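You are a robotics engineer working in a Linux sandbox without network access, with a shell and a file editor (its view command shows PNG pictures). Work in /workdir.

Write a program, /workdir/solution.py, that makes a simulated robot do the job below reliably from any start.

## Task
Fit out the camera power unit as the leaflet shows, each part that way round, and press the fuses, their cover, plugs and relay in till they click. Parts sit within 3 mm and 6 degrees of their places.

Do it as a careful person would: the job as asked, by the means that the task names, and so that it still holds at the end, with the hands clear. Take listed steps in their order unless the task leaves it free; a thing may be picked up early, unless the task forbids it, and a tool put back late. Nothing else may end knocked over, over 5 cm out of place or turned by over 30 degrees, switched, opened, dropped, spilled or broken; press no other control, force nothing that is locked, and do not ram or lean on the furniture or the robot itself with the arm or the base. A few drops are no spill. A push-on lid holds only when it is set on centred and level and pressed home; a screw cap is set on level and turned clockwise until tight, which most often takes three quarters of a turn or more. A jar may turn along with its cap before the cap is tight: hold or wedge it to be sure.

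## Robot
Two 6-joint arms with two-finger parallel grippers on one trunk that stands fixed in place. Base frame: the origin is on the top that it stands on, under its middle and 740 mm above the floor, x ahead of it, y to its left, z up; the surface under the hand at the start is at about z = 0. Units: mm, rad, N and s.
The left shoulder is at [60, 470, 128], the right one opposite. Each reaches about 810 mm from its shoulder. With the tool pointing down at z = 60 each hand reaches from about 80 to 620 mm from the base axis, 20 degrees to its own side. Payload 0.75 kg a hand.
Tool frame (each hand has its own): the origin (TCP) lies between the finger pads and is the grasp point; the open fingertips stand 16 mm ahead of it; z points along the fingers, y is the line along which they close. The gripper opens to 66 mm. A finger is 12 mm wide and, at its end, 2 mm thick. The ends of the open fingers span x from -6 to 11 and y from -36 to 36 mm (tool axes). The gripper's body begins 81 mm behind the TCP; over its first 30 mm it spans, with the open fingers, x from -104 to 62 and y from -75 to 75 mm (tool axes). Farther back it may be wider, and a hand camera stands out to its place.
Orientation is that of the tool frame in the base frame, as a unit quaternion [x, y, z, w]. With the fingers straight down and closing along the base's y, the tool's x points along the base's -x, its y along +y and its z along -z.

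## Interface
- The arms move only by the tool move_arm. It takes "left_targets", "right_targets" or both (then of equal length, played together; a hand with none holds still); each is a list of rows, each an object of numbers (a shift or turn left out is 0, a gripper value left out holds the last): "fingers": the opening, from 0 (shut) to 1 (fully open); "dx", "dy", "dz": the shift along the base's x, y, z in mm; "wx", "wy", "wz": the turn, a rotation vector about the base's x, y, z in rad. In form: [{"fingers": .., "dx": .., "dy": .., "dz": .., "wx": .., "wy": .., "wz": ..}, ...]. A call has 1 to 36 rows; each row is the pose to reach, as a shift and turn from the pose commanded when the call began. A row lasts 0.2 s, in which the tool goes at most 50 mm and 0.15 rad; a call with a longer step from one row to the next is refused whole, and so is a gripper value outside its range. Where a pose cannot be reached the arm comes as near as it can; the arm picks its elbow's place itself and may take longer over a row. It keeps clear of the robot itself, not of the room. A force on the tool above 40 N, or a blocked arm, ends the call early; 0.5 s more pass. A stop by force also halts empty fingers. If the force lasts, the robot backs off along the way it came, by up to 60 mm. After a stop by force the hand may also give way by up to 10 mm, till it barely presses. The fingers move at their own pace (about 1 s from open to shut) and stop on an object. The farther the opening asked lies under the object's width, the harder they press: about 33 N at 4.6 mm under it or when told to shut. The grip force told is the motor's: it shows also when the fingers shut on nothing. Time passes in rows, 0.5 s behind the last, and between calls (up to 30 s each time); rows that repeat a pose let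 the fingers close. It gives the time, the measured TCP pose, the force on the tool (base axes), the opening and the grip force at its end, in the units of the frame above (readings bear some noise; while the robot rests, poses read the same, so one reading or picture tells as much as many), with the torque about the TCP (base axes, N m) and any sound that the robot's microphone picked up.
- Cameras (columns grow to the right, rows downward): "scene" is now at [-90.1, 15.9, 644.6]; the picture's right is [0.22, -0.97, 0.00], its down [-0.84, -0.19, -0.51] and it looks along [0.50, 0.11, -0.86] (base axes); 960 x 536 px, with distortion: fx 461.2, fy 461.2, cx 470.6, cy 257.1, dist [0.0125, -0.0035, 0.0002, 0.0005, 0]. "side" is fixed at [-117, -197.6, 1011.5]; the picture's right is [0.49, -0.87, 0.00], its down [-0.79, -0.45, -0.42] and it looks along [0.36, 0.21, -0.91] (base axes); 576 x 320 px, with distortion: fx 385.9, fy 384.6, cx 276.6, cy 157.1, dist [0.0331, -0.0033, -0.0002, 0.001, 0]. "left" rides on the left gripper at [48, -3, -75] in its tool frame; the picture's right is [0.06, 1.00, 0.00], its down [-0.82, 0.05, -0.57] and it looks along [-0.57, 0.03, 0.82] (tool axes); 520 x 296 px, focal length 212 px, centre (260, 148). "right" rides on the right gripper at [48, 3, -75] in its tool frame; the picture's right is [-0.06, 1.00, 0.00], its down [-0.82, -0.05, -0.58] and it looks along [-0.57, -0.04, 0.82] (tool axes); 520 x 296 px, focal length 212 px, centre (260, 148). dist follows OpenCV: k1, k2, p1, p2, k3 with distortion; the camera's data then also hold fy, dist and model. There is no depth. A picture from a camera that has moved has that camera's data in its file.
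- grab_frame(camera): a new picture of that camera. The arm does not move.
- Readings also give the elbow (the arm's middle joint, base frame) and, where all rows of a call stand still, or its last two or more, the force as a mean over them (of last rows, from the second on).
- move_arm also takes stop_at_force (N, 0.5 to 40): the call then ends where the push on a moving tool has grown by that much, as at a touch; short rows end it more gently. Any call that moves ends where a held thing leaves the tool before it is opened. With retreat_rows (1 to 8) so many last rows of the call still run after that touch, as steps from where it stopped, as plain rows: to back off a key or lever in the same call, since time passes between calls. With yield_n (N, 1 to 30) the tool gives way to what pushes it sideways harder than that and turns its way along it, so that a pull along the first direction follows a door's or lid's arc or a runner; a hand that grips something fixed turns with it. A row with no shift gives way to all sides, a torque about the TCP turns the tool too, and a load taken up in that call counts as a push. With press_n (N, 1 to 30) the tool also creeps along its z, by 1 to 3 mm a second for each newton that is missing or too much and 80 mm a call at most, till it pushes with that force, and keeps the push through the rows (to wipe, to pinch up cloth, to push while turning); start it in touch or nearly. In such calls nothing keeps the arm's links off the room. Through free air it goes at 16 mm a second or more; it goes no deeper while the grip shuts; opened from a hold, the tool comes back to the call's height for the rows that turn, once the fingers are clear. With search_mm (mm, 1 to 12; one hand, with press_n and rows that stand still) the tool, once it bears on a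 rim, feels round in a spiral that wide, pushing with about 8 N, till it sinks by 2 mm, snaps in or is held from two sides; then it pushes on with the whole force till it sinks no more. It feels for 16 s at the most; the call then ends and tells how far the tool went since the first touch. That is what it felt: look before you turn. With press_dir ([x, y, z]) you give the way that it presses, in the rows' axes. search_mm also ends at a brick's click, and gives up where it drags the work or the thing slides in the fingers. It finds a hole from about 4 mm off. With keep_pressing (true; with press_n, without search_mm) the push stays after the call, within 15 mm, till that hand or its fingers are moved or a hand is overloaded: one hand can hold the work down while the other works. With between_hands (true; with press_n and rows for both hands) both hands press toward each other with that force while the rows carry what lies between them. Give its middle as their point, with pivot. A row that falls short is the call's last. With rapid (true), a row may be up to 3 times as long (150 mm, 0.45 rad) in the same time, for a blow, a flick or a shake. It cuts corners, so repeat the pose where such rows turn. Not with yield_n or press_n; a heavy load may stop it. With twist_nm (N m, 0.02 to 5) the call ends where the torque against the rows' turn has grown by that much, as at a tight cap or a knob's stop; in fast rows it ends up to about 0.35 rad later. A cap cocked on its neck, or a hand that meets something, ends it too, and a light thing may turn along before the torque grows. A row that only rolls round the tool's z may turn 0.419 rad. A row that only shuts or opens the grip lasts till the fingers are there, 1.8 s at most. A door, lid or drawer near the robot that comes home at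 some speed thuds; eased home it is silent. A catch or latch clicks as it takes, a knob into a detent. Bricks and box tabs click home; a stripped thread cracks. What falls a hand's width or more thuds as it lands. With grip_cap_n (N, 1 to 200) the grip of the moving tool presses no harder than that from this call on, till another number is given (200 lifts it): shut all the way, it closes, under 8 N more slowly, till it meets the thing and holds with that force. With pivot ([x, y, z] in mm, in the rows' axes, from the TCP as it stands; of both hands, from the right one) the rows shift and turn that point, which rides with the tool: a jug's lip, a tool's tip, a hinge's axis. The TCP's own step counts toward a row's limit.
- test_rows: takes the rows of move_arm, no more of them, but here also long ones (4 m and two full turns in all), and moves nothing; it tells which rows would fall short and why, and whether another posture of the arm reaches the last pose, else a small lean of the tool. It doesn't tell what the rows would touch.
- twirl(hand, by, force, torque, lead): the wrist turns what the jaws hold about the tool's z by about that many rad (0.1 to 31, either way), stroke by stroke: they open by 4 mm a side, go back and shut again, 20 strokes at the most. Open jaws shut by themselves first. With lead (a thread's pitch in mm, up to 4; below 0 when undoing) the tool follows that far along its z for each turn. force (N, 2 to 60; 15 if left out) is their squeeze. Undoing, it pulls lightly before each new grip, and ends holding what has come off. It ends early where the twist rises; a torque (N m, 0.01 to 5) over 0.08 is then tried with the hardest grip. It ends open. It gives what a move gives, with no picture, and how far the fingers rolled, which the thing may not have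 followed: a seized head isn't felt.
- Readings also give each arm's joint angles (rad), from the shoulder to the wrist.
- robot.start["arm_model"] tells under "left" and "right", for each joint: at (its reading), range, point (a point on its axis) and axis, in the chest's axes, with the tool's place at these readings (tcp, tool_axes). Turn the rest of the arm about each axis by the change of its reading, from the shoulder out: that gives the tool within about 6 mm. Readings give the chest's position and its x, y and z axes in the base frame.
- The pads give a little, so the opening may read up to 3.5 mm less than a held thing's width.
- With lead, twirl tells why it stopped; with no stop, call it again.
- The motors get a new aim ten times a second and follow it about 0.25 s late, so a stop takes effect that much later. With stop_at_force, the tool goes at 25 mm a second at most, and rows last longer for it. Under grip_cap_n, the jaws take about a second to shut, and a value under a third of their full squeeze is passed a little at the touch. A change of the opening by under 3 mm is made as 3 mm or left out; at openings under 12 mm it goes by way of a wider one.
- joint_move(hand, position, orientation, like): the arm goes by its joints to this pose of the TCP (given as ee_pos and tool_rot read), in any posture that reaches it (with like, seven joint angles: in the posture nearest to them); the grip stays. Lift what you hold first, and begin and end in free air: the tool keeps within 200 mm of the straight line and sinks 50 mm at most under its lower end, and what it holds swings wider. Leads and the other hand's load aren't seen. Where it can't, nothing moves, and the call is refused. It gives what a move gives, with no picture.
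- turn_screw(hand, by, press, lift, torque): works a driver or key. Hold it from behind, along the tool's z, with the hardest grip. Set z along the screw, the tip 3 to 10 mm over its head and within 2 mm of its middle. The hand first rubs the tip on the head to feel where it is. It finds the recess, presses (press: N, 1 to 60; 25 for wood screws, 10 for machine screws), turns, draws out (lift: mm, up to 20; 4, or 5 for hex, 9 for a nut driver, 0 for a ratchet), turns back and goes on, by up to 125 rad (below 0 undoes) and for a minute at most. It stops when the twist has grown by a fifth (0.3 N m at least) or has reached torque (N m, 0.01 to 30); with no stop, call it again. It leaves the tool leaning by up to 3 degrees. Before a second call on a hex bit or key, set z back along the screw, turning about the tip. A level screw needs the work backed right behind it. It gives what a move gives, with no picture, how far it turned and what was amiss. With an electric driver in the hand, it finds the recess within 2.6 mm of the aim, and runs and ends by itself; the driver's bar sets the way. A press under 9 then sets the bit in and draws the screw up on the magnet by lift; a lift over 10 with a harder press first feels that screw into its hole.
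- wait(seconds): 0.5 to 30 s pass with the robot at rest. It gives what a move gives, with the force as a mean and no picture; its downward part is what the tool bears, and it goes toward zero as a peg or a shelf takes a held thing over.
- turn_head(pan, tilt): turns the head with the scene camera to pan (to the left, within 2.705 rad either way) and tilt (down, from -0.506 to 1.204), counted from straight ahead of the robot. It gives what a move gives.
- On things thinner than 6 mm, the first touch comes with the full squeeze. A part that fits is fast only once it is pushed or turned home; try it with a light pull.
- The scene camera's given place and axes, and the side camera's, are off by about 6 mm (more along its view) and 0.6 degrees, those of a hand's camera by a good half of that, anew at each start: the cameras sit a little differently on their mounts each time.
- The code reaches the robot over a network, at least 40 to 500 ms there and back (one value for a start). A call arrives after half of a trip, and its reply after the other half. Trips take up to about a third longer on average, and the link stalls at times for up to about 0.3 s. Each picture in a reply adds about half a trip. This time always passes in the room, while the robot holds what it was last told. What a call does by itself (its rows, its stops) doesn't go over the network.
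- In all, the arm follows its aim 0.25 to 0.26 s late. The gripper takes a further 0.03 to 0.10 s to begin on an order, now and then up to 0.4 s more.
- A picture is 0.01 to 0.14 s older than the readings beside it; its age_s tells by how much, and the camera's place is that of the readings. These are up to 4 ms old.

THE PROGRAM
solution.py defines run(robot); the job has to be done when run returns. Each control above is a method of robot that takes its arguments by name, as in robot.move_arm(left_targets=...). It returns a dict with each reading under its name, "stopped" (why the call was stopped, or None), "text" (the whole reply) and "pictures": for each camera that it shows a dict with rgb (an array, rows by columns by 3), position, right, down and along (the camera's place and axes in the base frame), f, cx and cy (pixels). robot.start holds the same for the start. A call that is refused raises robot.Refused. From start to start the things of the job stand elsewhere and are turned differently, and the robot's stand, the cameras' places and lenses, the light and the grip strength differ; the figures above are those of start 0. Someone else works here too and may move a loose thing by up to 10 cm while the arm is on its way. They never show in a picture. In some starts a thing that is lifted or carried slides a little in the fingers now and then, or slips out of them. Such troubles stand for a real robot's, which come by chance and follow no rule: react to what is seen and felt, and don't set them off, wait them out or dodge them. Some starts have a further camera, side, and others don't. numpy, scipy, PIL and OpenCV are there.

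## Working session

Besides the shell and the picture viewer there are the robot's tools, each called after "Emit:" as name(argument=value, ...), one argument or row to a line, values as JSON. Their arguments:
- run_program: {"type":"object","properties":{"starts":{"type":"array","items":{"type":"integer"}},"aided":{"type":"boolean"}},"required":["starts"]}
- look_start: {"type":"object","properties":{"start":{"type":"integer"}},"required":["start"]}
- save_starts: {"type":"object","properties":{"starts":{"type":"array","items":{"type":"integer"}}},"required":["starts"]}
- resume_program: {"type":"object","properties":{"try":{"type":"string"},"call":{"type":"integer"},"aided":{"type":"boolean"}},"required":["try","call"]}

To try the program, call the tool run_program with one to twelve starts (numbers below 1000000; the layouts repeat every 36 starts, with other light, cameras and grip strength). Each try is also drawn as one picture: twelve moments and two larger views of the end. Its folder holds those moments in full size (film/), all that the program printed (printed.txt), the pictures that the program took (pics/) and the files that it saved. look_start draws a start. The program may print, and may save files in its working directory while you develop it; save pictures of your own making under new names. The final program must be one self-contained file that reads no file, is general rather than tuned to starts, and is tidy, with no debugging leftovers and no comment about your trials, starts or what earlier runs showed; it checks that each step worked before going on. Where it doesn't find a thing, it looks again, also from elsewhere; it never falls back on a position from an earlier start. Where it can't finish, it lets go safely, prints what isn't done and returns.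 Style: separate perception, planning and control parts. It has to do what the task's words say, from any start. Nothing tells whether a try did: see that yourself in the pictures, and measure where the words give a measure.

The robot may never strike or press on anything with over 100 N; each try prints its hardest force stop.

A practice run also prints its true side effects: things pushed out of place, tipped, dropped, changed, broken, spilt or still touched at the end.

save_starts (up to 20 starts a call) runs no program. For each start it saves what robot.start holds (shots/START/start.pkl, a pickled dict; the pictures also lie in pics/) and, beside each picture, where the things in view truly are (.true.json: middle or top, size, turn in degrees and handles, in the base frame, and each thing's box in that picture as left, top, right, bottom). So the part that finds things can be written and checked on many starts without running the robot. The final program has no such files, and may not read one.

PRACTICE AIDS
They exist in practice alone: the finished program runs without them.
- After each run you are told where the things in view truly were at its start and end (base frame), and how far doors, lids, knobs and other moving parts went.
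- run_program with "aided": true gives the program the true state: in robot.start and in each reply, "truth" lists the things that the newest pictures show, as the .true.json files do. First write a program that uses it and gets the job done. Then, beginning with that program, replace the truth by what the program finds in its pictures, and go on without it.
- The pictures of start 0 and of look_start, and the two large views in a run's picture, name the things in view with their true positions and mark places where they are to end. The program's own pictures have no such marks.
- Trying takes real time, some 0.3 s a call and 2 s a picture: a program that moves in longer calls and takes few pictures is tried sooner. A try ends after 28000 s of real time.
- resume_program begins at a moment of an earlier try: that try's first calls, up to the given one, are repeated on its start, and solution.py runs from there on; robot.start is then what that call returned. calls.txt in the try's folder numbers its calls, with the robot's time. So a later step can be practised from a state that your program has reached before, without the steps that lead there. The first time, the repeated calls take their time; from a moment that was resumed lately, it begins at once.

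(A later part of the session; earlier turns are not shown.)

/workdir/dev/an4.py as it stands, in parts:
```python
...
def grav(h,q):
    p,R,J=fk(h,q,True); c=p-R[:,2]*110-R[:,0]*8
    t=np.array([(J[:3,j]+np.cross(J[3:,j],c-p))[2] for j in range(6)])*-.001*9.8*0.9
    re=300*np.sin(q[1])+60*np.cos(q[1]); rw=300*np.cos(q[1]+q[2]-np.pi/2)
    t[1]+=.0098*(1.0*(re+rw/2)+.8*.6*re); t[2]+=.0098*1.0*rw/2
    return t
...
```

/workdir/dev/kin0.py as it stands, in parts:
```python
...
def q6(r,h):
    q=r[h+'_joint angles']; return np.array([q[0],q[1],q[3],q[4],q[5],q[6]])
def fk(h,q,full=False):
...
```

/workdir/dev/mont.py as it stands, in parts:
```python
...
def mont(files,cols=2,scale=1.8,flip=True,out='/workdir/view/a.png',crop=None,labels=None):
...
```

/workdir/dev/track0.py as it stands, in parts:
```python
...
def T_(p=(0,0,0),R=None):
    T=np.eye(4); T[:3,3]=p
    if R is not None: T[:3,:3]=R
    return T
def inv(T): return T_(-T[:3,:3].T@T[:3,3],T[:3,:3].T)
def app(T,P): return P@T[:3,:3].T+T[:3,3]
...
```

View /workdir/view/a.png

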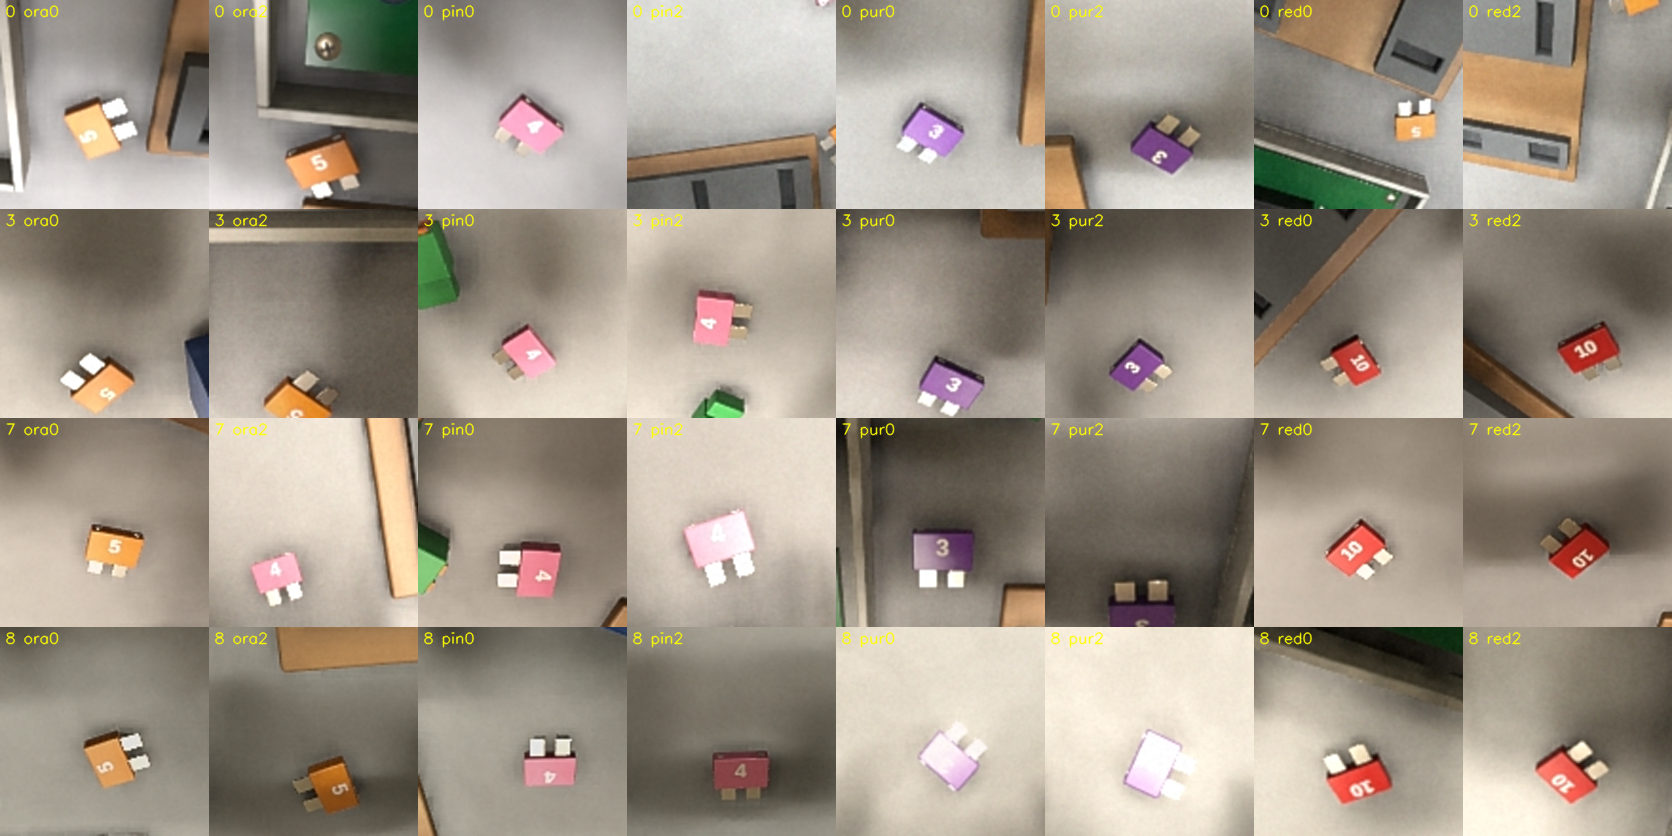

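```bash
cd /workdir; python3 - <<'E'
import glob,pickle,sys,cv2,numpy as np
sys.path.insert(0,'dev')
from mont import mont
ims=[];lab=[]
for s in (3,7,8):
    for f in sorted(glob.glob(f'runs/006_start{s}/output_plug1_*.png'))+sorted(glob.glob(f'runs/006_start{s}/blue*_[0246].png')):
        im=cv2.imread(f); ims.append(im[55:165,205:315]); lab.append(f'{s} '+f.split('/')[-1][:3]+f[-5])
mont(ims,8,1.9,False,labels=lab); print(len(ims))
ims=[];lab=[]
for n in('supply','backup','fuse_cover'):
    for f in sorted(glob.glob(f'runs/006_start[0378]/{n}*_[03].png')):
        im=cv2.imread(f); ims.append(im[0:220,130:390]); lab.append(f.split('_start')[1][:6]+f[-5])
mont(ims,8,.85,False,labels=lab,out='view/b.png'); print(len(ims))
E
```

```text
24
24
```

View /workdir/view/a.png

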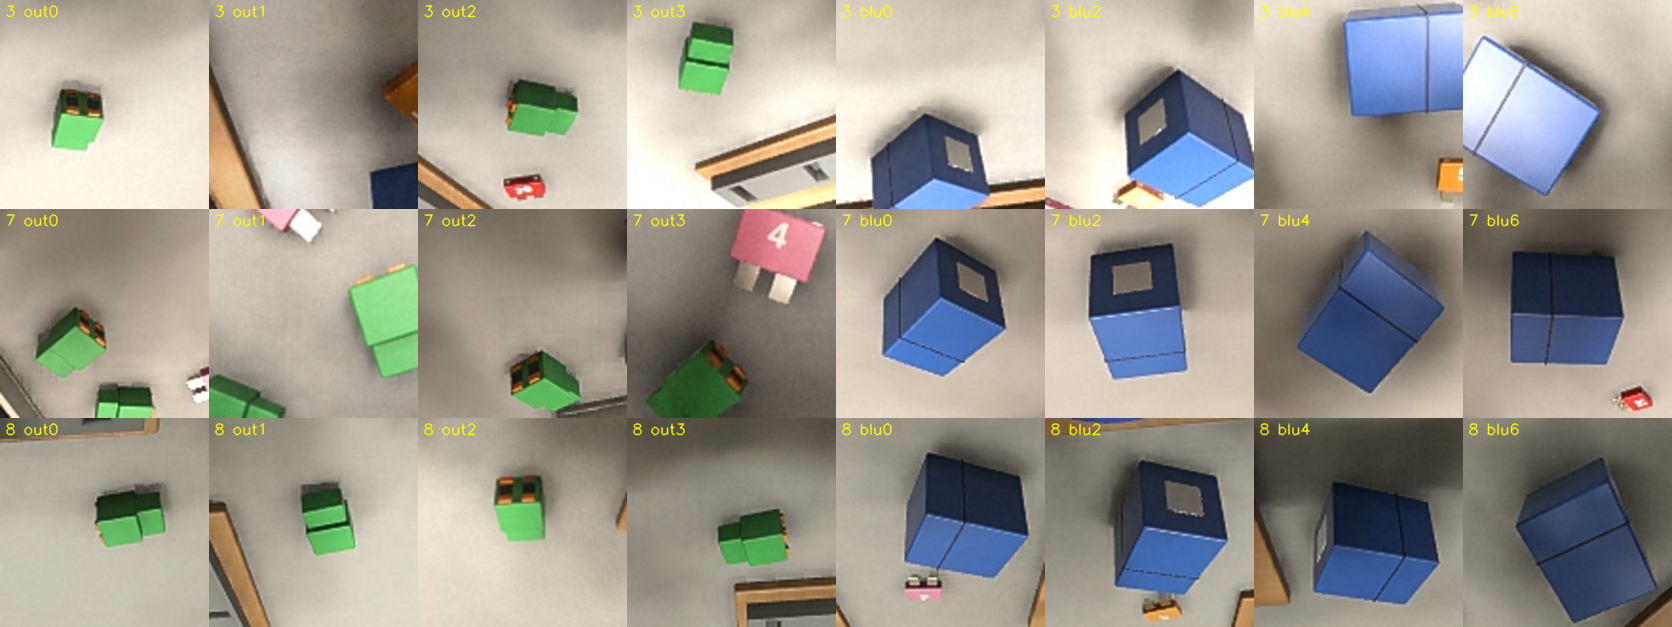

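View /workdir/view/b.png

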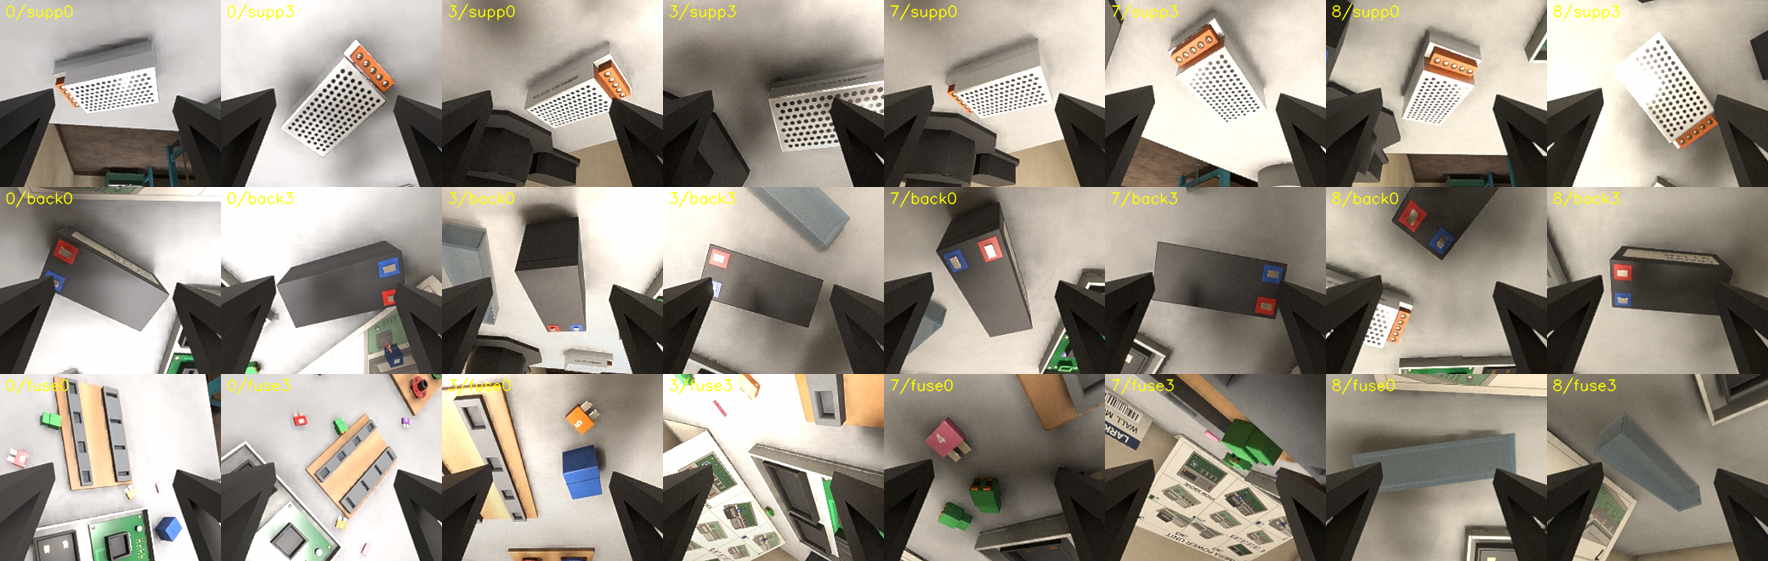

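```bash
cd /workdir; python3 dev/an5.py | head -60; python3 - <<'E'
import pickle
log=pickle.load(open('/workdir/runs/007_start9/log.pkl','rb'))
r=log[5][3]
print({k:v for k,v in r.items() if k!='text'}); print(r['text'])
E
```

```text
start 9
  j 0 e= [1.1 0.  0.1] res 3.4  | big moves w,g,c [3.1 0.  0.5] res 1.8
  j 1 e= [0.6 1.8 4.8] res 16.1  | big moves w,g,c [17.6  3.5 -7.4] res 9.8
  j 2 e= [  1.7   5.9 -18.8] res 3.8  | big moves w,g,c [10.   0.4  4.2] res 3.6
  j 3 e= [ 0.4 26.3 -0.8] res 3.3  | big moves w,g,c [ 1.4 27.3 -3. ] res 2.6
  j 4 e= [-0.7 15.8  1.5] res 3.8  | big moves w,g,c [4.1 2.6 1.6] res 2.4
  j 5 e= [ 37.4 -82.3   1.2] res 4.9  | big moves w,g,c [ 5.3 13.4  1.2] res 3.8
start 11
  j 0 e= [ 0.6  0.  -1.5] res 3.7  | big moves w,g,c [ 3.1  0.  -0.8] res 2.7
  j 1 e= [2.2 1.7 2.5] res 16.4  | big moves w,g,c [17.   3.1 -4.6] res 10.8
  j 2 e= [ 1.7  4.  -7.9] res 3.2  | big moves w,g,c [  8.5 -11.2  49.8] res 2.2
  j 3 e= [ 2.  18.7 -0.3] res 3.0  | big moves w,g,c [ 2.6 19.  -1.8] res 1.9
  j 4 e= [-0.6 21.  -1. ] res 4.4  | big moves w,g,c [5.8 7.8 0.9] res 2.4
  j 5 e= [38.3 -0.4 -1. ] res 4.0  | big moves w,g,c [ 3.9 68.2 -1.1] res 2.6
step dcmd [0. 0. 0. 0. 0. 0.] dq [ 0.2 -0.6  0.5 -0.9 -1.7  5. ] err [-0.8 -1.2 15.3  0.2 -0.7  0.3]
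step dcmd [-36.   14.5 -35.8  10.1  16.3 -18.8] dq [-34.8  16.6 -35.5   4.4  14.5 -18.5] err [ 0.4  0.9 15.7 -5.5 -2.6  0.6]
wait dcmd [0. 0. 0. 0. 0. 0.] dq [-0.7 -0.4 -0.9  1.  -1.4 -1. ] err [-0.3  0.6 14.8 -4.5 -4.  -0.4]
step dcmd [ 36.  -48.   74.2  -3.9 -48.   55.7] dq [ 27.6 -11.3  59.   -0.5 -40.7  43.7] err [ -8.6  37.3  -0.4  -1.1   3.3 -12.4]
step dcmd [ -0.   33.5 -38.3  -6.3  31.7 -36.9] dq [  3.8  -0.2 -22.3  -3.   26.2 -24.6] err [-4.9  3.5 15.6  2.1 -2.2 -0. ]
step dcmd [-34.5 -25.7   4.2 -17.6   3.3  21.4] dq [-26.8  -0.1  -0.8 -18.3   2.8  18.2] err [ 2.9 29.1 10.6  1.4 -2.7 -3.2]
step dcmd [ 29.  -16.3 -35.   54.7 -43.7 -47.7] dq [ 21.  -11.2 -30.1  51.9 -32.  -44.1] err [-5.2 34.2 15.5 -1.3  9.   0.3]
wait dcmd [0. 0. 0. 0. 0. 0.] dq [ 0.2 -2.7 -1.1  1.  -3.4 -0.2] err [-5.  31.6 14.5 -0.3  5.6  0.2]
step dcmd [  5.5  42.   30.8 -37.1  40.4  26.2] dq [  6.8   6.9  22.9 -33.9  23.6  19.8] err [ -3.7  -3.5   6.6   2.8 -11.1  -6.3]
step dcmd [ 26.5  -5.7 -32.7  12.6   8.6  38.8] dq [ 24.9   5.5 -27.1   7.1  17.7  41.4] err [-5.2  7.7 12.1 -2.7 -2.  -3.7]
step dcmd [-30.3 -25.6  47.4 -20.5 -38.9 -22.5] dq [-22.7  -1.4  33.  -15.1 -32.9 -15.7] err [ 2.4 31.9 -2.3  2.8  4.   3.1]
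step dcmd [  3.9  31.3 -14.8   7.9  30.4 -16.3] dq [ -0.2   0.3   0.6   4.2  19.6 -19.6] err [-1.7  0.9 13.  -0.9 -6.7 -0.2]
wait dcmd [0. 0. 0. 0. 0. 0.] dq [ 0.2  0.8 -1.5  0.   0.7  0.2] err [-1.5  1.7 11.5 -0.9 -6.  -0. ]
step dcmd [-32.1  32.3 -29.1  27.5   3.3 -11.1] dq [-28.2  33.6 -28.1  23.7   8.  -11.6] err [ 2.4  3.  12.5 -4.7 -1.3 -0.6]
step dcmd [ -9.5 -39.1  55.6   3.8  -9.5  25.2] dq [-10.3  -5.2  47.1   5.1 -10.6  20.3] err [ 1.6 36.9  4.  -3.4 -2.5 -5.4]
step dcmd [ 41.6   6.8 -26.5 -31.3   6.1 -14.1] dq [ 35.6   0.2 -14.1 -26.5  -0.5  -6.2] err [-4.4 30.3 16.4  1.4 -9.1  2.4]
step dcmd [-43.9   4.8 -20.3 -17.8  10.5 -33.7] dq [-37.4   0.6 -24.4 -14.6  16.4 -32.1] err [ 2.1 26.  12.4  4.5 -3.1  4. ]
wait dcmd [0. 0. 0. 0. 0. 0.] dq [-1.1 -0.8 -3.8  1.   2.  -1.5] err [ 1.  25.1  8.5  5.5 -1.1  2.5]
step dcmd [ 28.  -28.2  39.5  15.9  -1.7  -8.8] dq [ 24.6 -13.7  28.3   7.6  -0.  -10.3] err [-2.5 39.7 -2.7 -2.8  0.5  1. ]
step dcmd [ 15.9  23.4 -19.2   1.8  -8.7  42.5] dq [15.1 -1.1 -0.4  4.  -6.5 37. ] err [-3.2 15.1 16.1 -0.7  2.8 -4.6]
step dcmd [  8.1  33.7   3.9 -19.2  17.9   9.1] dq [  8.2  16.   -1.6 -13.7  12.7   7.7] err [-3.1 -2.5 10.6  4.9 -2.4 -5.9]
step dcmd [  6.5 -78.3   8.   56.5 -25.6 -35.5] dq [  8.1 -35.7  -0.   51.7 -22.9 -30.2] err [-1.5 40.1  2.6  0.   0.3 -0.6]
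wait dcmd [0. 0. 0. 0. 0. 0.] dq [ 0.7 -1.3  0.8 -0.   0.5  0.7] err [-0.8 38.8  3.3  0.   0.8  0.1]
step dcmd [-14.5  44.6 -11.9 -37.4   7.8  26.4] dq [ -8.9   7.3   0.1 -36.3   0.9  24.7] err [ 4.9  1.5 15.3  1.1 -6.1 -1.6]
step dcmd [ 35.   -7.7 -26.  -24.1  30.2  34.2] dq [ 27.1   1.2 -25.1 -23.1  29.3  37.6] err [-3.  10.4 16.2  2.1 -7.   1.8]
step dcmd [-62.6  38.9  -0.4  -8.9  -6.8 -55.1] dq [-55.5  28.5  -0.   -7.   -0.1 -53.7] err [ 4.1 -0.  16.6  3.9 -0.3  3.2]
step dcmd [ 27.6 -31.2  26.3  33.  -23.4  20.8] dq [ 20.3   2.3  11.9  27.4 -22.    9. ] err [-3.2 33.5  2.1 -1.7  1.1 -8.6]
wait dcmd [0. 0. 0. 0. 0. 0.] dq [ 0.7 -1.4  2.   0.  -0.7  0.7] err [-2.5 32.2  4.1 -1.6  0.4 -7.9]
step dcmd [  7.   32.  -38.   30.5 -16.6  25.9] dq [  8.8   2.1 -28.1  30.4 -11.4  34.6] err [-0.7  2.2 14.  -1.8  5.6  0.7]
step dcmd [-14.4   7.4  78.2 -32.7  25.5   2.7] dq [-11.5   5.9  61.9 -29.4  17.1   2.6] err [ 2.2  0.7 -2.4  1.5 -2.8  0.7]
start 15
  j 0 e= [0.2 0.  0.2] res 3.8  | big moves w,g,c [2.8 0.  0.8] res 3.0
  j 1 e= [3.1 2.  1.8] res 16.3  | big moves w,g,c [18.1  3.1 -4.5] res 8.7
  j 2 e= [ 2.  -6.6 31.1] res 3.2  | big moves w,g,c [10.7 -6.5 31.9] res 4.2
  j 3 e= [ 3.1 27.9 -1.1] res 3.9  | big moves w,g,c [ 3.8 20.1 -2. ] res 3.7
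  j 4 e= [-1.  24.3 -0.1] res 5.0  | big moves w,g,c [6.3 4.  0.3] res 3.4
  j 5 e= [ 3.1 20.9  2.3] res 5.1  | big moves w,g,c [  2.2 119.3   3.5] res 4.0
start 16
  w0 3.3  w1 16.5  w2 10.5  w3 5.0  w4 6.5  w5 5.3start 19
  w0 2.3  w1 19.0  w2 11.1  w3 4.0  w4 5.3  w5 1.5start 22
  w0 2.3  w1 18.9  w2 10.9  w3 4.7  w4 7.3  w5 5.2{'stopped': None, 'clock': 15.4, 'left_ee_pos': [297.9, 76.4, 71.7], 'left_tool_rot': [-0.315, 0.92, -0.046, -0.226], 'left_wrist_force': [14.2, -16.0, -2.2], 'left_ft_torque': [0.29, 0.21, -0.2], 'left_finger_gap': 66.0, 'left_finger_force': 0.1, 'left_joint angles': [0.834, 0.487, 0.0, 1.48, 0.475, 1.309, 1.337], 'left_elbow': [190.2, 326.9, 365.0], 'right_ee_pos': [330.1, -329.6, 191.9], 'right_tool_rot': [-0.149, 0.989, -0.005, -0.013], 'right_wrist_force': [5.9, 3.9, 0.2], 'right_ft_torque': [-0.04, 0.14, -0.03], 'right_finger_gap': 66.0, 'right_finger_force': 0.1, 'right_joint angles': [0.48, -0.154, 0.0, 1.866, 0.0, 1.459, 0.182], 'right_elbow': [71.1, -464.1, 434.0], "left joints allow a turn about the tool's z of": [4.363, -1.571], 'chest position': [-0.1, 0.0, 128.0], 'chest axes': [[1.0, 0.0, 0.0], [0.0, 1.0, 0.0], [0.0, 0.0, 1.0]], 'head pan, tilt': [0.024, 0.937]}
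clock: 15.4
left_ee_pos: [297.9, 76.4, 71.7]
left_tool_rot: [-0.315, 0.92, -0.046, -0.226]
left_wrist_force: [14.2, -16.0, -2.2]
left_ft_torque: [0.29, 0.21, -0.2]
left_finger_gap: 66.0
left_finger_force: 0.1
left_joint angles: [0.834, 0.487, 0.0, 1.48, 0.475, 1.309, 1.337]
left_elbow: [190.2, 326.9, 365.0]
right_ee_pos: [330.1, -329.6, 191.9]
right_tool_rot: [-0.149, 0.989, -0.005, -0.013]
right_wrist_force: [5.9, 3.9, 0.2]
right_ft_torque: [-0.04, 0.14, -0.03]
right_finger_gap: 66.0
right_finger_force: 0.1
right_joint angles: [0.48, -0.154, 0.0, 1.866, 0.0, 1.459, 0.182]
right_elbow: [71.1, -464.1, 434.0]
left joints allow a turn about the tool's z of: [4.363, -1.571]
chest position: [-0.1, 0.0, 128.0]
chest axes: [[1.0, 0.0, 0.0], [0.0, 1.0, 0.0], [0.0, 0.0, 1.0]]
head pan, tilt: [0.024, 0.937]
```

```bash
cd /workdir; python3 - <<'E'
import pickle,sys,glob,numpy as np
sys.path.insert(0,'dev')
from kin0 import *
np.set_printoptions(precision=3,suppress=True,linewidth=200)
d=pickle.load(open('runs/007_start9/ch_left03.pkl','rb')); print({k:v for k,v in d['pic'].items() if k!='rgb'})
for h in('left','right'):
  E=[];C=[]
  for s in (9,11,15,16,19,22):
    for f in glob.glob(f'runs/007_start{s}/ch_{h}*.pkl'):
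        d=pickle.load(open(f,'rb')); r=d['read']; p,R=fk(h,q6(r,h)); Rm=Rot.from_quat(r[h+'_tool_rot']).as_matrix()
        E.append(np.r_[p-r[h+'_ee_pos'],Rot.from_matrix(R@Rm.T).as_rotvec()*1e3]); C.append(np.r_[R.T@(d['pic']['position']-p),Rm.T@(d['pic']['position']-np.array(r[h+'_ee_pos'])),R.T@d['pic']['along'],R.T@d['pic']['right']])
  print(h,np.mean(E,0),np.std(E,0)); print(np.mean(C,0),np.std(C,0))
log=pickle.load(open('runs/007_start9/log.pkl','rb'))
for k,h,c,r in log:
    if k=='fing' and h=='left': print(r['left_ee_pos'],r['left_tool_rot'],r['left_joint angles'],r['left_finger_gap'],r['left_finger_force'],r['left_wrist_force'],r['clock'])
s=pickle.load(open('shots/0/start.pkl','rb')); print({k:v for k,v in s['pictures']['scene'].items() if k!='rgb'})
E
```

```text
{'position': array([295.3,  64.5, 159.6]), 'right': array([-0.644,  0.761,  0.082]), 'down': array([0.763, 0.629, 0.152]), 'along': array([ 0.064,  0.161, -0.985]), 'f': 211.6, 'cx': 260.0, 'cy': 148.0, 'age_s': 0.039}
left [-0.027  0.025 -0.162  0.302  0.477 -0.618] [0.277 0.253 0.277 1.338 1.057 1.052]
[ 47.984  -2.743 -75.013  47.971  -2.725 -74.904  -0.575   0.034   0.817   0.06    0.998   0.001] [0.5   0.392 0.402 0.42  0.383 0.301 0.002 0.002 0.001 0.002 0.    0.002]
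right [ 0.004 -0.077 -0.128 -0.371 -0.112  0.844] [0.347 0.21  0.351 1.15  1.073 1.216]
[ 48.085   2.872 -74.374  48.104   2.826 -74.31   -0.575  -0.034   0.818  -0.06    0.998  -0.   ] [0.412 0.369 0.422 0.398 0.381 0.321 0.002 0.002 0.001 0.002 0.    0.002]
[180.0, 142.5, 106.3] [0.814, 0.581, 0.003, -0.005] [1.222, 0.052, 0.0, 1.923, -0.005, 1.176, -0.679] 66.0 0.0 [-3.4, 12.3, -3.2] 47.1
[179.8, 142.3, 106.6] [0.814, 0.581, 0.003, -0.005] [1.222, 0.052, 0.0, 1.922, -0.003, 1.178, -0.679] 53.0 0.1 [-3.6, 11.8, -2.8] 49.3
[179.4, 142.3, 106.9] [0.814, 0.581, 0.002, -0.006] [1.222, 0.054, 0.0, 1.92, -0.003, 1.18, -0.679] 40.0 0.0 [-3.7, 10.3, -3.5] 51.4
[179.3, 141.9, 107.1] [0.814, 0.581, 0.002, -0.006] [1.223, 0.054, 0.0, 1.92, -0.002, 1.182, -0.679] 30.0 0.0 [-3.0, 9.0, -0.8] 53.6
[179.5, 141.5, 107.2] [0.814, 0.581, 0.001, -0.005] [1.223, 0.054, 0.0, 1.918, -0.002, 1.182, -0.679] 20.0 0.0 [-3.3, 9.7, 0.1] 55.8
[179.4, 141.3, 107.3] [0.814, 0.581, 0.001, -0.005] [1.223, 0.056, 0.0, 1.916, 0.0, 1.182, -0.679] 10.0 0.1 [-1.8, 4.7, 0.4] 58.0
[179.3, 141.2, 107.2] [0.814, 0.581, 0.001, -0.006] [1.223, 0.056, 0.0, 1.916, 0.0, 1.182, -0.679] 0.0 25.3 [-1.8, 5.4, 0.4] 60.1
{'position': array([-90.1,  15.9, 644.6]), 'right': array([ 0.222, -0.975,  0.   ]), 'down': array([-0.84 , -0.191, -0.508]), 'along': array([ 0.495,  0.113, -0.861]), 'f': 461.2, 'cx': 470.6, 'cy': 257.1, 'fy': 461.2, 'dist': array([ 0.013, -0.004,  0.   ,  0.001,  0.   ]), 'model': 'radial', 'age_s': 0.028}
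```

```bash
cd /workdir; python3 - <<'E'
import pickle,sys,glob,numpy as np,cv2
sys.path.insert(0,'dev')
from mont import mont
ims=[cv2.imread(f) for f in glob.glob('runs/007_start9/ch_left*.png')]
m=np.mean(ims,0); m=(255*(m/255)**.7).astype('u1')
out=[m]+[(255*(cv2.imread(f'runs/007_start11/fing_left{k}.png')/255)**.6).astype('u1') for k in('080','045','015')]
o=[]
for im in out:
    im=cv2.resize(im,None,fx=1.6,fy=1.6,interpolation=cv2.INTER_CUBIC)
    for x in range(0,520,40): cv2.putText(im,str(x),(int(x*1.6),470),0,.35,(0,255,255)); cv2.line(im,(int(x*1.6),460),(int(x*1.6),474),(0,255,255))
    for y in range(0,296,40): cv2.putText(im,str(y),(8,int(y*1.6)+4),0,.35,(0,255,255)); cv2.line(im,(0,int(y*1.6)),(8,int(y*1.6)),(0,255,255))
    o.append(im)
mont(o,2,1,False)
E
```

```text
(no output)
```

View /workdir/view/a.png

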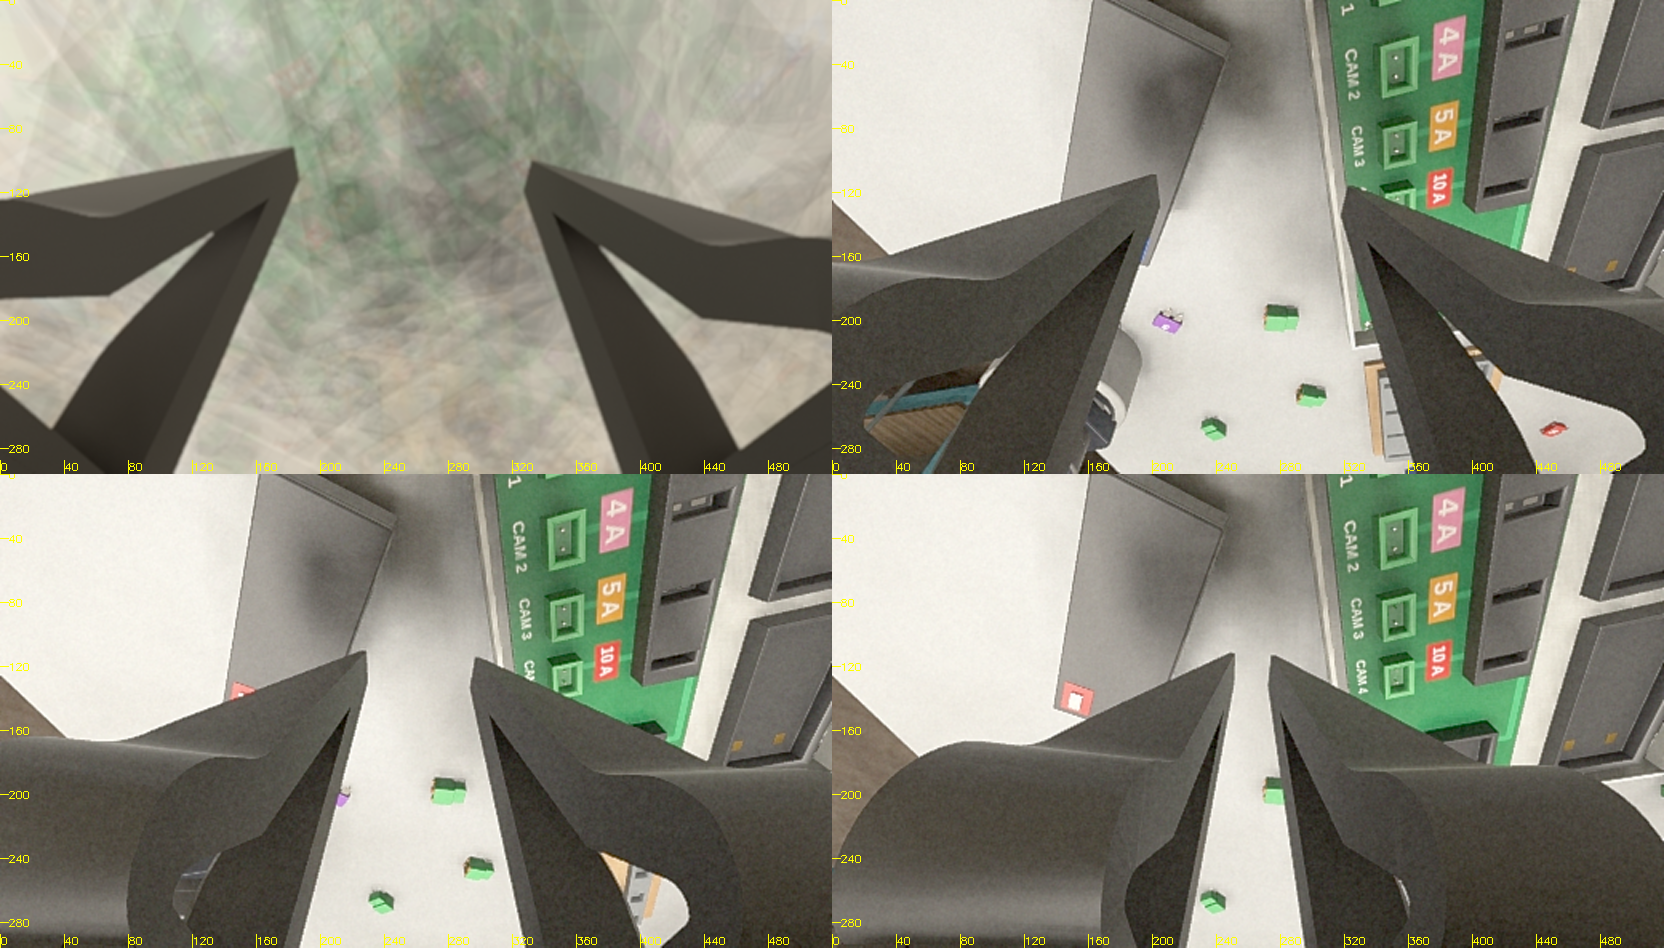

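```bash
cd /workdir; cat > dev/fing.py <<'E'
import pickle,sys,glob,numpy as np,cv2
sys.path.insert(0,'dev')
from track0 import *
from scipy.optimize import least_squares
np.set_printoptions(precision=2,suppress=True,linewidth=200)
def mount(h):
    g=1 if h=='left' else -1
    z=np.array([-0.5745,0.0345*g,0.8178]); z/=np.linalg.norm(z); x=np.array([0.0605*g,0.998,0.0]); x-=z*(x@z); x/=np.linalg.norm(x)
    return T_([48,-2.8*g,-75.0],np.c_[x,np.cross(z,x),z])
def wire(m,gap):
    P=np.array([[m[0],m[1],-30],[m[2],m[3],m[4]],[m[5],m[6],m[7]],[m[8],m[9],-20]]); A=[];B=[];S=[]
    for s in(-1,1):
        Q=(P+[0,gap/2,0])*[1,s,1]
        for i,(n,a,b) in enumerate(((14,.05,.93),(5,.25,.75),(14,.06,.95))):
            for t in np.linspace(a,b,n): A.append(Q[i]+(Q[i+1]-Q[i])*t); B.append(Q[i+1]-Q[i]); S.append(s)
    return np.array(A),np.array(B),np.array(S)
def pr(M,P): Q=app(M,P); return Q[:,:2]/Q[:,2:]*211.6+[259.5,147.5]
def geo(m,gap,M):
    A,B,S=wire(m,gap); uv=pr(M,A); t=pr(M,A+B*.01)-uv; t/=np.linalg.norm(t,axis=1)[:,None]; return uv,t,t[:,::-1]*[1,-1]*S[:,None]
m=np.array([-22,3,-6,1,16,6,1,16,19,13.])
D=[]
for s in (9,11,15,16,19,22):
  for h in('left','right'):
    L=[(np.mean([cv2.imread(f) for f in glob.glob(f'runs/007_start{s}/ch_{h}*.png')],0),66.)]
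    for k in(100,80,60,45,30):
        d=pickle.load(open(f'runs/007_start{s}/fing_{h}{k:03d}.pkl','rb')); L.append((d['pic']['rgb'],d['read'][h+'_finger_gap']))
    D.append((h,[(im.astype('f4').mean(2),g) for im,g in L]))
def at(im,uv): return cv2.remap(im,uv.reshape(len(uv),-1,2).astype('f4'),None,cv2.INTER_LINEAR,borderMode=cv2.BORDER_REPLICATE).reshape(uv.shape[:-1])
X=np.zeros((12,6))
for i,(h,L) in enumerate(D):
    im,g=L[0]; best=None
    for dx in range(-10,11):
      for dy in range(-10,11):
        for dz in(-6,-3,0,3,6):
            uv,t,n=geo(m,g,inv(T_((dx,dy,dz))@mount(h))); sc=np.tanh((at(im,uv+3*n)-at(im,uv-3*n))/40).sum()
            if best is None or sc>best[0]: best=(sc,dx,dy,dz)
    X[i,:3]=best[1:]
def MM(h,x): M=mount(h); return inv(T_(M[:3,3]+x[:3],M[:3,:3]@Rot.from_rotvec(x[3:]).as_matrix()))
for R in(12,8,5,3,3):
    O=[]
    for i,(h,L) in enumerate(D):
        for im,g in L:
            uv,t,n=geo(m,g,MM(h,X[i])); o=np.arange(-R,R+.01,.25); v=at(im,uv[:,None]+o[None,:,None]*n[:,None]); gr=v[:,8:]-v[:,:-8]; j=gr.argmax(1); k=np.arange(len(j))
            w=np.maximum(gr-.6*gr.max(1)[:,None],0)*(abs(np.arange(gr.shape[1])-j[:,None])<8); off=(w*o[4:-4]).sum(1)/(w.sum(1)+1e-9)
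            O.append((i,h,g,uv+n*off[:,None],n,(gr.max(1)>25)&(uv[:,1]<290)&(uv[:,0]>5)&(uv[:,0]<515)))
    def res(p):
        mm=p[:10]; X=p[10:].reshape(12,6)
        return np.concatenate([((pr(MM(h,X[i]),wire(mm,g)[0])-tg)*n).sum(1)*w/.3 for i,h,g,tg,n,w in O]+[(X/[4,4,4,.006,.006,.006]).ravel()])
    f=least_squares(res,np.r_[m,X.ravel()],loss='soft_l1',max_nfev=8,x_scale=np.r_[np.ones(10),np.tile([1,1,1,.01,.01,.01],12)]); m=f.x[:10]; X=f.x[10:].reshape(12,6); print(R,m,np.median(abs(f.fun[f.fun!=0]))*.3)
print(X*[1,1,1,57.3,57.3,57.3]); print(X.mean(0))
E
time python3 dev/fing.py
```

```text
12 [-22.76   4.8   -5.48   0.27  17.58   6.08  -0.84  17.88  15.21  13.61] 0.4904499485107641
8 [-22.78   4.96  -4.76  -0.1   18.7    5.49  -0.22  19.04  13.85  16.33] 0.27777415273854256
5 [-22.76   5.02  -4.72  -0.05  18.82   5.27   0.17  19.57  12.6   19.96] 0.11625284629391186
3 [-21.91   4.96  -4.06  -0.05  18.3    5.92   0.19  19.16  13.26  19.2 ] 0.10281831131990732
3 [-16.35   4.61   0.23  -0.06  14.76  10.2    0.2   15.64  16.85  17.58] 0.10363979638658516
[[-2.88  0.47  0.03  0.04  0.33  0.31]
 [-2.85 -1.22  5.94 -0.21 -0.53 -0.17]
 [ 2.74 -1.32  4.35  0.07  0.11  0.07]
 [-1.14  0.34 -1.6  -0.02 -0.52 -0.3 ]
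 [-4.36 -1.47  3.53 -0.04  0.2  -0.01]
 [ 6.93  4.05 -1.1  -0.33 -0.21 -0.28]
 [ 5.09  1.16 -7.02  0.24  0.42 -0.03]
 [-1.23 -1.03  0.51  0.03 -0.24  0.07]
 [ 1.72 -2.54 -2.79 -0.28  0.45 -0.03]
 [ 1.11 -0.69 -4.06  0.44 -0.3   0.11]
 [ 0.3  -0.6  -1.79  0.16  0.19 -0.24]
 [-2.21  1.    4.67 -0.24 -0.38  0.14]]
[ 0.27 -0.16  0.06 -0.   -0.   -0.  ]
real	0m49.789s
user	0m52.348s
sys	0m0.088s
```

```bash
mkdir -p /workdir/src; cd /workdir; python3 - <<'E'
import pickle
print({k:round(float(v),2) for k,v in pickle.load(open('dev/ba2.pkl','rb'))[0].items()})
E
cat > src/10_geometry.py <<'E'
"""Fits out the camera power unit: supply, battery, fuses, fuse cover, plugs and relay.

The file is made of five parts: geometry and models, perception, planning, control, and the job.
Lengths are in mm and angles in rad; a pose is a 4 x 4 matrix, in the base frame unless said otherwise.
"""
from dataclasses import dataclass, field

import cv2
import numpy as np
from scipy.optimize import least_squares
from scipy.spatial.transform import Rotation

cv2.setNumThreads(1)
DEG = np.pi / 180


# ======================================================================================
# Geometry and models
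# ======================================================================================

def make_pose(position=(0, 0, 0), rotation=None):
    pose = np.eye(4)
    pose[:3, 3] = position
    if rotation is not None:
        pose[:3, :3] = rotation
    return pose


def shift(x=0.0, y=0.0, z=0.0):
    return make_pose((x, y, z))


def turn(axis, angle):
    """The turn about axis 0, 1 or 2, as a pose."""
    pose, (i, j) = np.eye(4), ((axis + 1) % 3, (axis + 2) % 3)
    pose[i, i] = pose[j, j] = np.cos(angle)
    pose[j, i] = np.sin(angle)
    pose[i, j] = -pose[j, i]
    return pose


def inverse(pose):
    return make_pose(-pose[:3, :3].T @ pose[:3, 3], pose[:3, :3].T)


def apply(pose, points):
    return np.asarray(points, float) @ pose[:3, :3].T + pose[:3, 3]


def moved(pose, step):
    """The pose after a shift and a turn about its own origin, both in base axes."""
    return make_pose(pose[:3, 3] + step[:3], cv2.Rodrigues(np.array(step[3:], float))[0] @ pose[:3, :3])


def step_between(start, end):
    """The step with which `moved` takes start to end."""
    return np.r_[end[:3, 3] - start[:3, 3], Rotation.from_matrix(end[:3, :3] @ start[:3, :3].T).as_rotvec()]


def heading(vector):
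    return np.arctan2(vector[1], vector[0])


def unit(vector):
    return vector / np.maximum(np.linalg.norm(vector, axis=-1, keepdims=True), 1e-9)


def skew(v):
    return np.array([[0, -v[2], v[1]], [v[2], 0, -v[0]], [-v[1], v[0], 0]])


def belief(shifts, turns, axes=np.eye(3)):
    """The information matrix of a pose that is known to these deviations along and about the axes."""
    frame = np.kron(np.eye(2), axes)
    return frame @ np.diag(1 / np.r_[np.ones(3) * shifts, np.ones(3) * turns] ** 2) @ frame.T


DOWN = turn(1, np.pi)

E
cat > src/20_kinematics.py <<'E'

JOINT_LIMITS = np.array([[-3.05, 3.05], [-1.8, 1.22], [0.035, 3.1], [-3.05, 3.05], [-1.83, 2.19], [-3.05, 3.05]])
UPPER_ARM, FOREARM, HAND = np.array([59.55, 0.0, 300.0]), 300.0, 199.74
FLANGE = turn(1, np.pi / 2)


class Kinematics:
    """One arm: where its motors say the tool is, and where the tool truly is once the errors are known.

    The errors are six joint offsets, the give of four joints under gravity, a step of the
    tool on the wrist and a step of the arm's foot.
    """

    ERROR_SIZES = np.r_[0.03, 0.03, 0.03, 0.06, 0.05, 0.06, 0.001, 0.002, 0.008, 0.008,
                        1.0, 1.0, 1.5, 0.006, 0.006, 0.006, 1.0, 1.0, 1.0, 0.002, 0.002, 0.002]
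    USUAL_ERRORS = np.r_[np.zeros(6), 0.0, -0.002, -0.007, -0.005, np.zeros(12)]

    def __init__(self, side):
        self.sign = -1 if side == "left" else 1
        self.foot = shift(60.0, -470.0 * self.sign, 127.9)
        along, right = unit(np.array([-0.575, -0.0342 * self.sign, 0.8175])), np.array([-0.06 * self.sign, 0.998, 0.0])
        right = unit(right - along * (right @ along))
        self.read_mount = make_pose((48.0, 2.8 * self.sign, -74.9 + 0.6 * (self.sign > 0)),
                                    np.c_[right, np.cross(along, right), along])
        self.mount = self.read_mount
        self.errors = self.USUAL_ERRORS

    def frames(self, q):
        """The poses of the six joints and of the tool."""
        steps = (turn(2, self.sign * q[0]), turn(1, q[1]), shift(*UPPER_ARM) @ turn(1, q[2] - np.pi / 2),
                 shift(FOREARM) @ turn(0, self.sign * q[3]), turn(1, q[4]), turn(0, self.sign * q[5]),
                 shift(HAND) @ FLANGE)
        frames = [self.foot @ steps[0]]
        for step in steps[1:]:
            frames.append(frames[-1] @ step)
        return frames

    def read_pose(self, q):
        return self.frames(q)[-1]

    def jacobian(self, q):
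        frames = np.array(self.frames(q))
        axes = frames[range(6), :3, (2, 1, 1, 0, 1, 0)] * np.array([self.sign, 1, 1, self.sign, 1, self.sign])[:, None]
        return np.c_[np.cross(axes, frames[6, :3, 3] - frames[:6, :3, 3]), axes].T

    def read_joints(self, pose):
        """The joint angles, elbow up and wrist bent down, at which this pose is read; None out of reach."""
        wrist = pose[:3, 3] - HAND * pose[:3, 2] - self.foot[:3, 3]
        reach, upper, crook = np.linalg.norm(wrist), np.linalg.norm(UPPER_ARM), np.arctan2(UPPER_ARM[0], UPPER_ARM[2])
        if not 20 < reach < upper + FOREARM:
            return None
        shoulder = np.arccos(wrist[2] / reach) - crook
        shoulder -= np.arccos((upper ** 2 + reach ** 2 - FOREARM ** 2) / (2 * upper * reach))
        elbow = np.pi + crook - np.arccos((upper ** 2 + FOREARM ** 2 - reach ** 2) / (2 * upper * FOREARM))
        hand = (turn(2, heading(wrist)) @ turn(1, shoulder + elbow - np.pi / 2)).T @ pose @ FLANGE.T
        return np.array([self.sign * heading(wrist), shoulder, elbow, self.sign * np.arctan2(hand[1, 0], -hand[2, 0]),
                         np.arccos(np.clip(hand[0, 0], -1, 1)), self.sign * np.arctan2(hand[0, 1], hand[0, 2])])

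    @staticmethod
    def weight_torques(q):
        """About what gravity puts on each joint, in N m."""
        slope = q[1] + q[2] - np.pi / 2
        to_elbow, to_wrist = 0.3 * np.sin(q[1]) + 0.06 * np.cos(q[1]), 0.3 * np.cos(slope)
        hand = 0.79 * (np.cos(slope) * np.cos(q[4]) - np.sin(slope) * np.cos(q[3]) * np.sin(q[4]))
        roll = -0.79 * np.cos(slope) * np.sin(q[3]) * np.sin(q[4])
        pitch = 0.79 * (np.cos(slope) * np.cos(q[3]) * np.cos(q[4]) - np.sin(slope) * np.sin(q[4]))
        return np.array([0.0, 23.3 * to_elbow + 13.7 * to_wrist + hand, 13.7 * to_wrist + hand, roll, pitch, 0.0])

    def _joint_errors(self, q, errors):
        return errors[:6] + np.r_[0, errors[6:10], 0] * self.weight_torques(q)

    def true_pose(self, q, errors=None):
        errors = self.errors if errors is None else errors
        arm = inverse(self.foot) @ self.read_pose(q + self._joint_errors(q, errors))
        return moved(self.foot, errors[16:]) @ arm @ moved(np.eye(4), errors[10:16])

    def true_joints(self, pose):
        """The joint readings at which the tool truly has this pose; None out of reach."""
        arm = inverse(moved(self.foot, self.errors[16:])) @ pose @ inverse(moved(np.eye(4), self.errors[10:16]))
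        q = self.read_joints(self.foot @ arm)
        if q is None:
            return None
        return q - self._joint_errors(q - self._joint_errors(q, self.errors), self.errors)

E
python3 - <<'E'
import sys; sys.path.insert(0,'/workdir/dev')
exec(open('/workdir/src/10_geometry.py').read()); exec(open('/workdir/src/20_kinematics.py').read())
import kin0
from an4 import grav
np.set_printoptions(precision=3,suppress=True)
for h in('left','right'):
    k=Kinematics(h); q=np.array([.5,.3,1.3,.8,1.,-.6]); p,R,J=kin0.fk(h,q,True)
    print(abs(k.read_pose(q)-make_pose(p,R)).max(),abs(k.jacobian(q)-J).max(),k.read_joints(k.read_pose(q))-q,k.weight_torques(q),grav(h,q))
    k.errors=k.ERROR_SIZES*.7; print((k.true_joints(k.true_pose(q))-q)*1e3)
E
```

```text
{'floor': 5.58, 'wall': 3.06, 'wz': 18.1, 'pcbz': 10.39, 'px0': -89.66, 'px1': 7.73, 'py0': -114.61, 'py1': 114.79, 'bx': 56.2, 'by': 60.09, 'bw': 52.5, 'bl': 99.41, 'bt': 4.16, 'bz': 15.85, 'bf': 7.96, 'cx': 56.19, 'cy': -59.97, 'cw': 43.46, 'cl': 97.27, 'fx': -15.84, 'fy': 40.07, 'fw': 26.78, 'fl': 125.88, 'fz': 22.6, 'pitch': 33.99, 'sw': 6.25, 'sl': 20.99, 'sd': 10.0, 'lx': -41.9, 'ly': 39.92, 'lw': 12.83, 'll': 22.77, 'kx': -65.98, 'ky': 39.96, 'kw': 9.73, 'kl': 15.1, 'kt': 2.63, 'kz': 20.66, 'kf': 12.68, 'rx': -29.89, 'ry': -76.12, 'ri': 28.6, 'rt': 3.53, 'rz': 22.31, 'rf': 14.1}
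5.551115123125783e-17 0.0 [-0. -0. -0. -0.  0.  0.] [ 0.     7.923  4.521 -0.477  0.278  0.   ] [-0.     7.98   4.579 -0.483  0.313  0.028]
[0.    0.    0.    0.001 0.001 0.   ]
5.551115123125783e-17 0.0 [-0. -0. -0. -0.  0.  0.] [ 0.     7.923  4.521 -0.477  0.278  0.   ] [-0.     7.98   4.579 -0.483  0.313  0.028]
[-0.     0.     0.     0.001  0.001 -0.   ]
```

```bash
cd /workdir; cat dev/rect.py; python3 - <<'E'
import sys,pickle,cv2,numpy as np
sys.path.insert(0,'dev')
from mont import mont
mont([f'shots/{s}/pics/000_scene.png' for s in (2,5,13,26)],2,.9,False,labels=['2','5','13','26'])
E
```

```text
import sys,pickle,cv2,numpy as np
def rect(pic,z,x0,x1,y0,y1,s,pose=None):
    C=np.c_[pic['right'],pic['down'],pic['along']]; c=np.array(pic['position'])
    if pose is not None: c,C=pose
    X,Y=np.meshgrid(np.arange(x1,x0,-1/s),np.arange(y1,y0,-1/s),indexing='ij')
    P=(np.stack([X,Y,X*0+z],-1)-c)@C; P[...,2]=np.maximum(P[...,2],1)
    u=P[...,0]/P[...,2]*pic['f']+pic['cx']; v=P[...,1]/P[...,2]*pic['f']+pic['cy']
    return cv2.remap(pic['rgb'][:,:,::-1].copy(),u.astype('f4'),v.astype('f4'),cv2.INTER_CUBIC)
if __name__=='__main__':
    ims=[]
    for i in range(2,50,4):
        d=pickle.load(open(f'/workdir/runs/005_start10/chL{i:02d}.pkl','rb'))
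        im=rect(d['pic'],15,183,443,-55,255,1.55)
        cv2.rectangle(im,(int(30*1.55),int(30*1.55)),(int(280*1.55),int(230*1.55)),(0,0,255),1); cv2.putText(im,str(i),(5,15),0,.5,(0,255,255)); ims.append(im)
    cv2.imwrite('/workdir/view/a.png',np.vstack([np.hstack(ims[i:i+4]) for i in(0,4,8)]))
```

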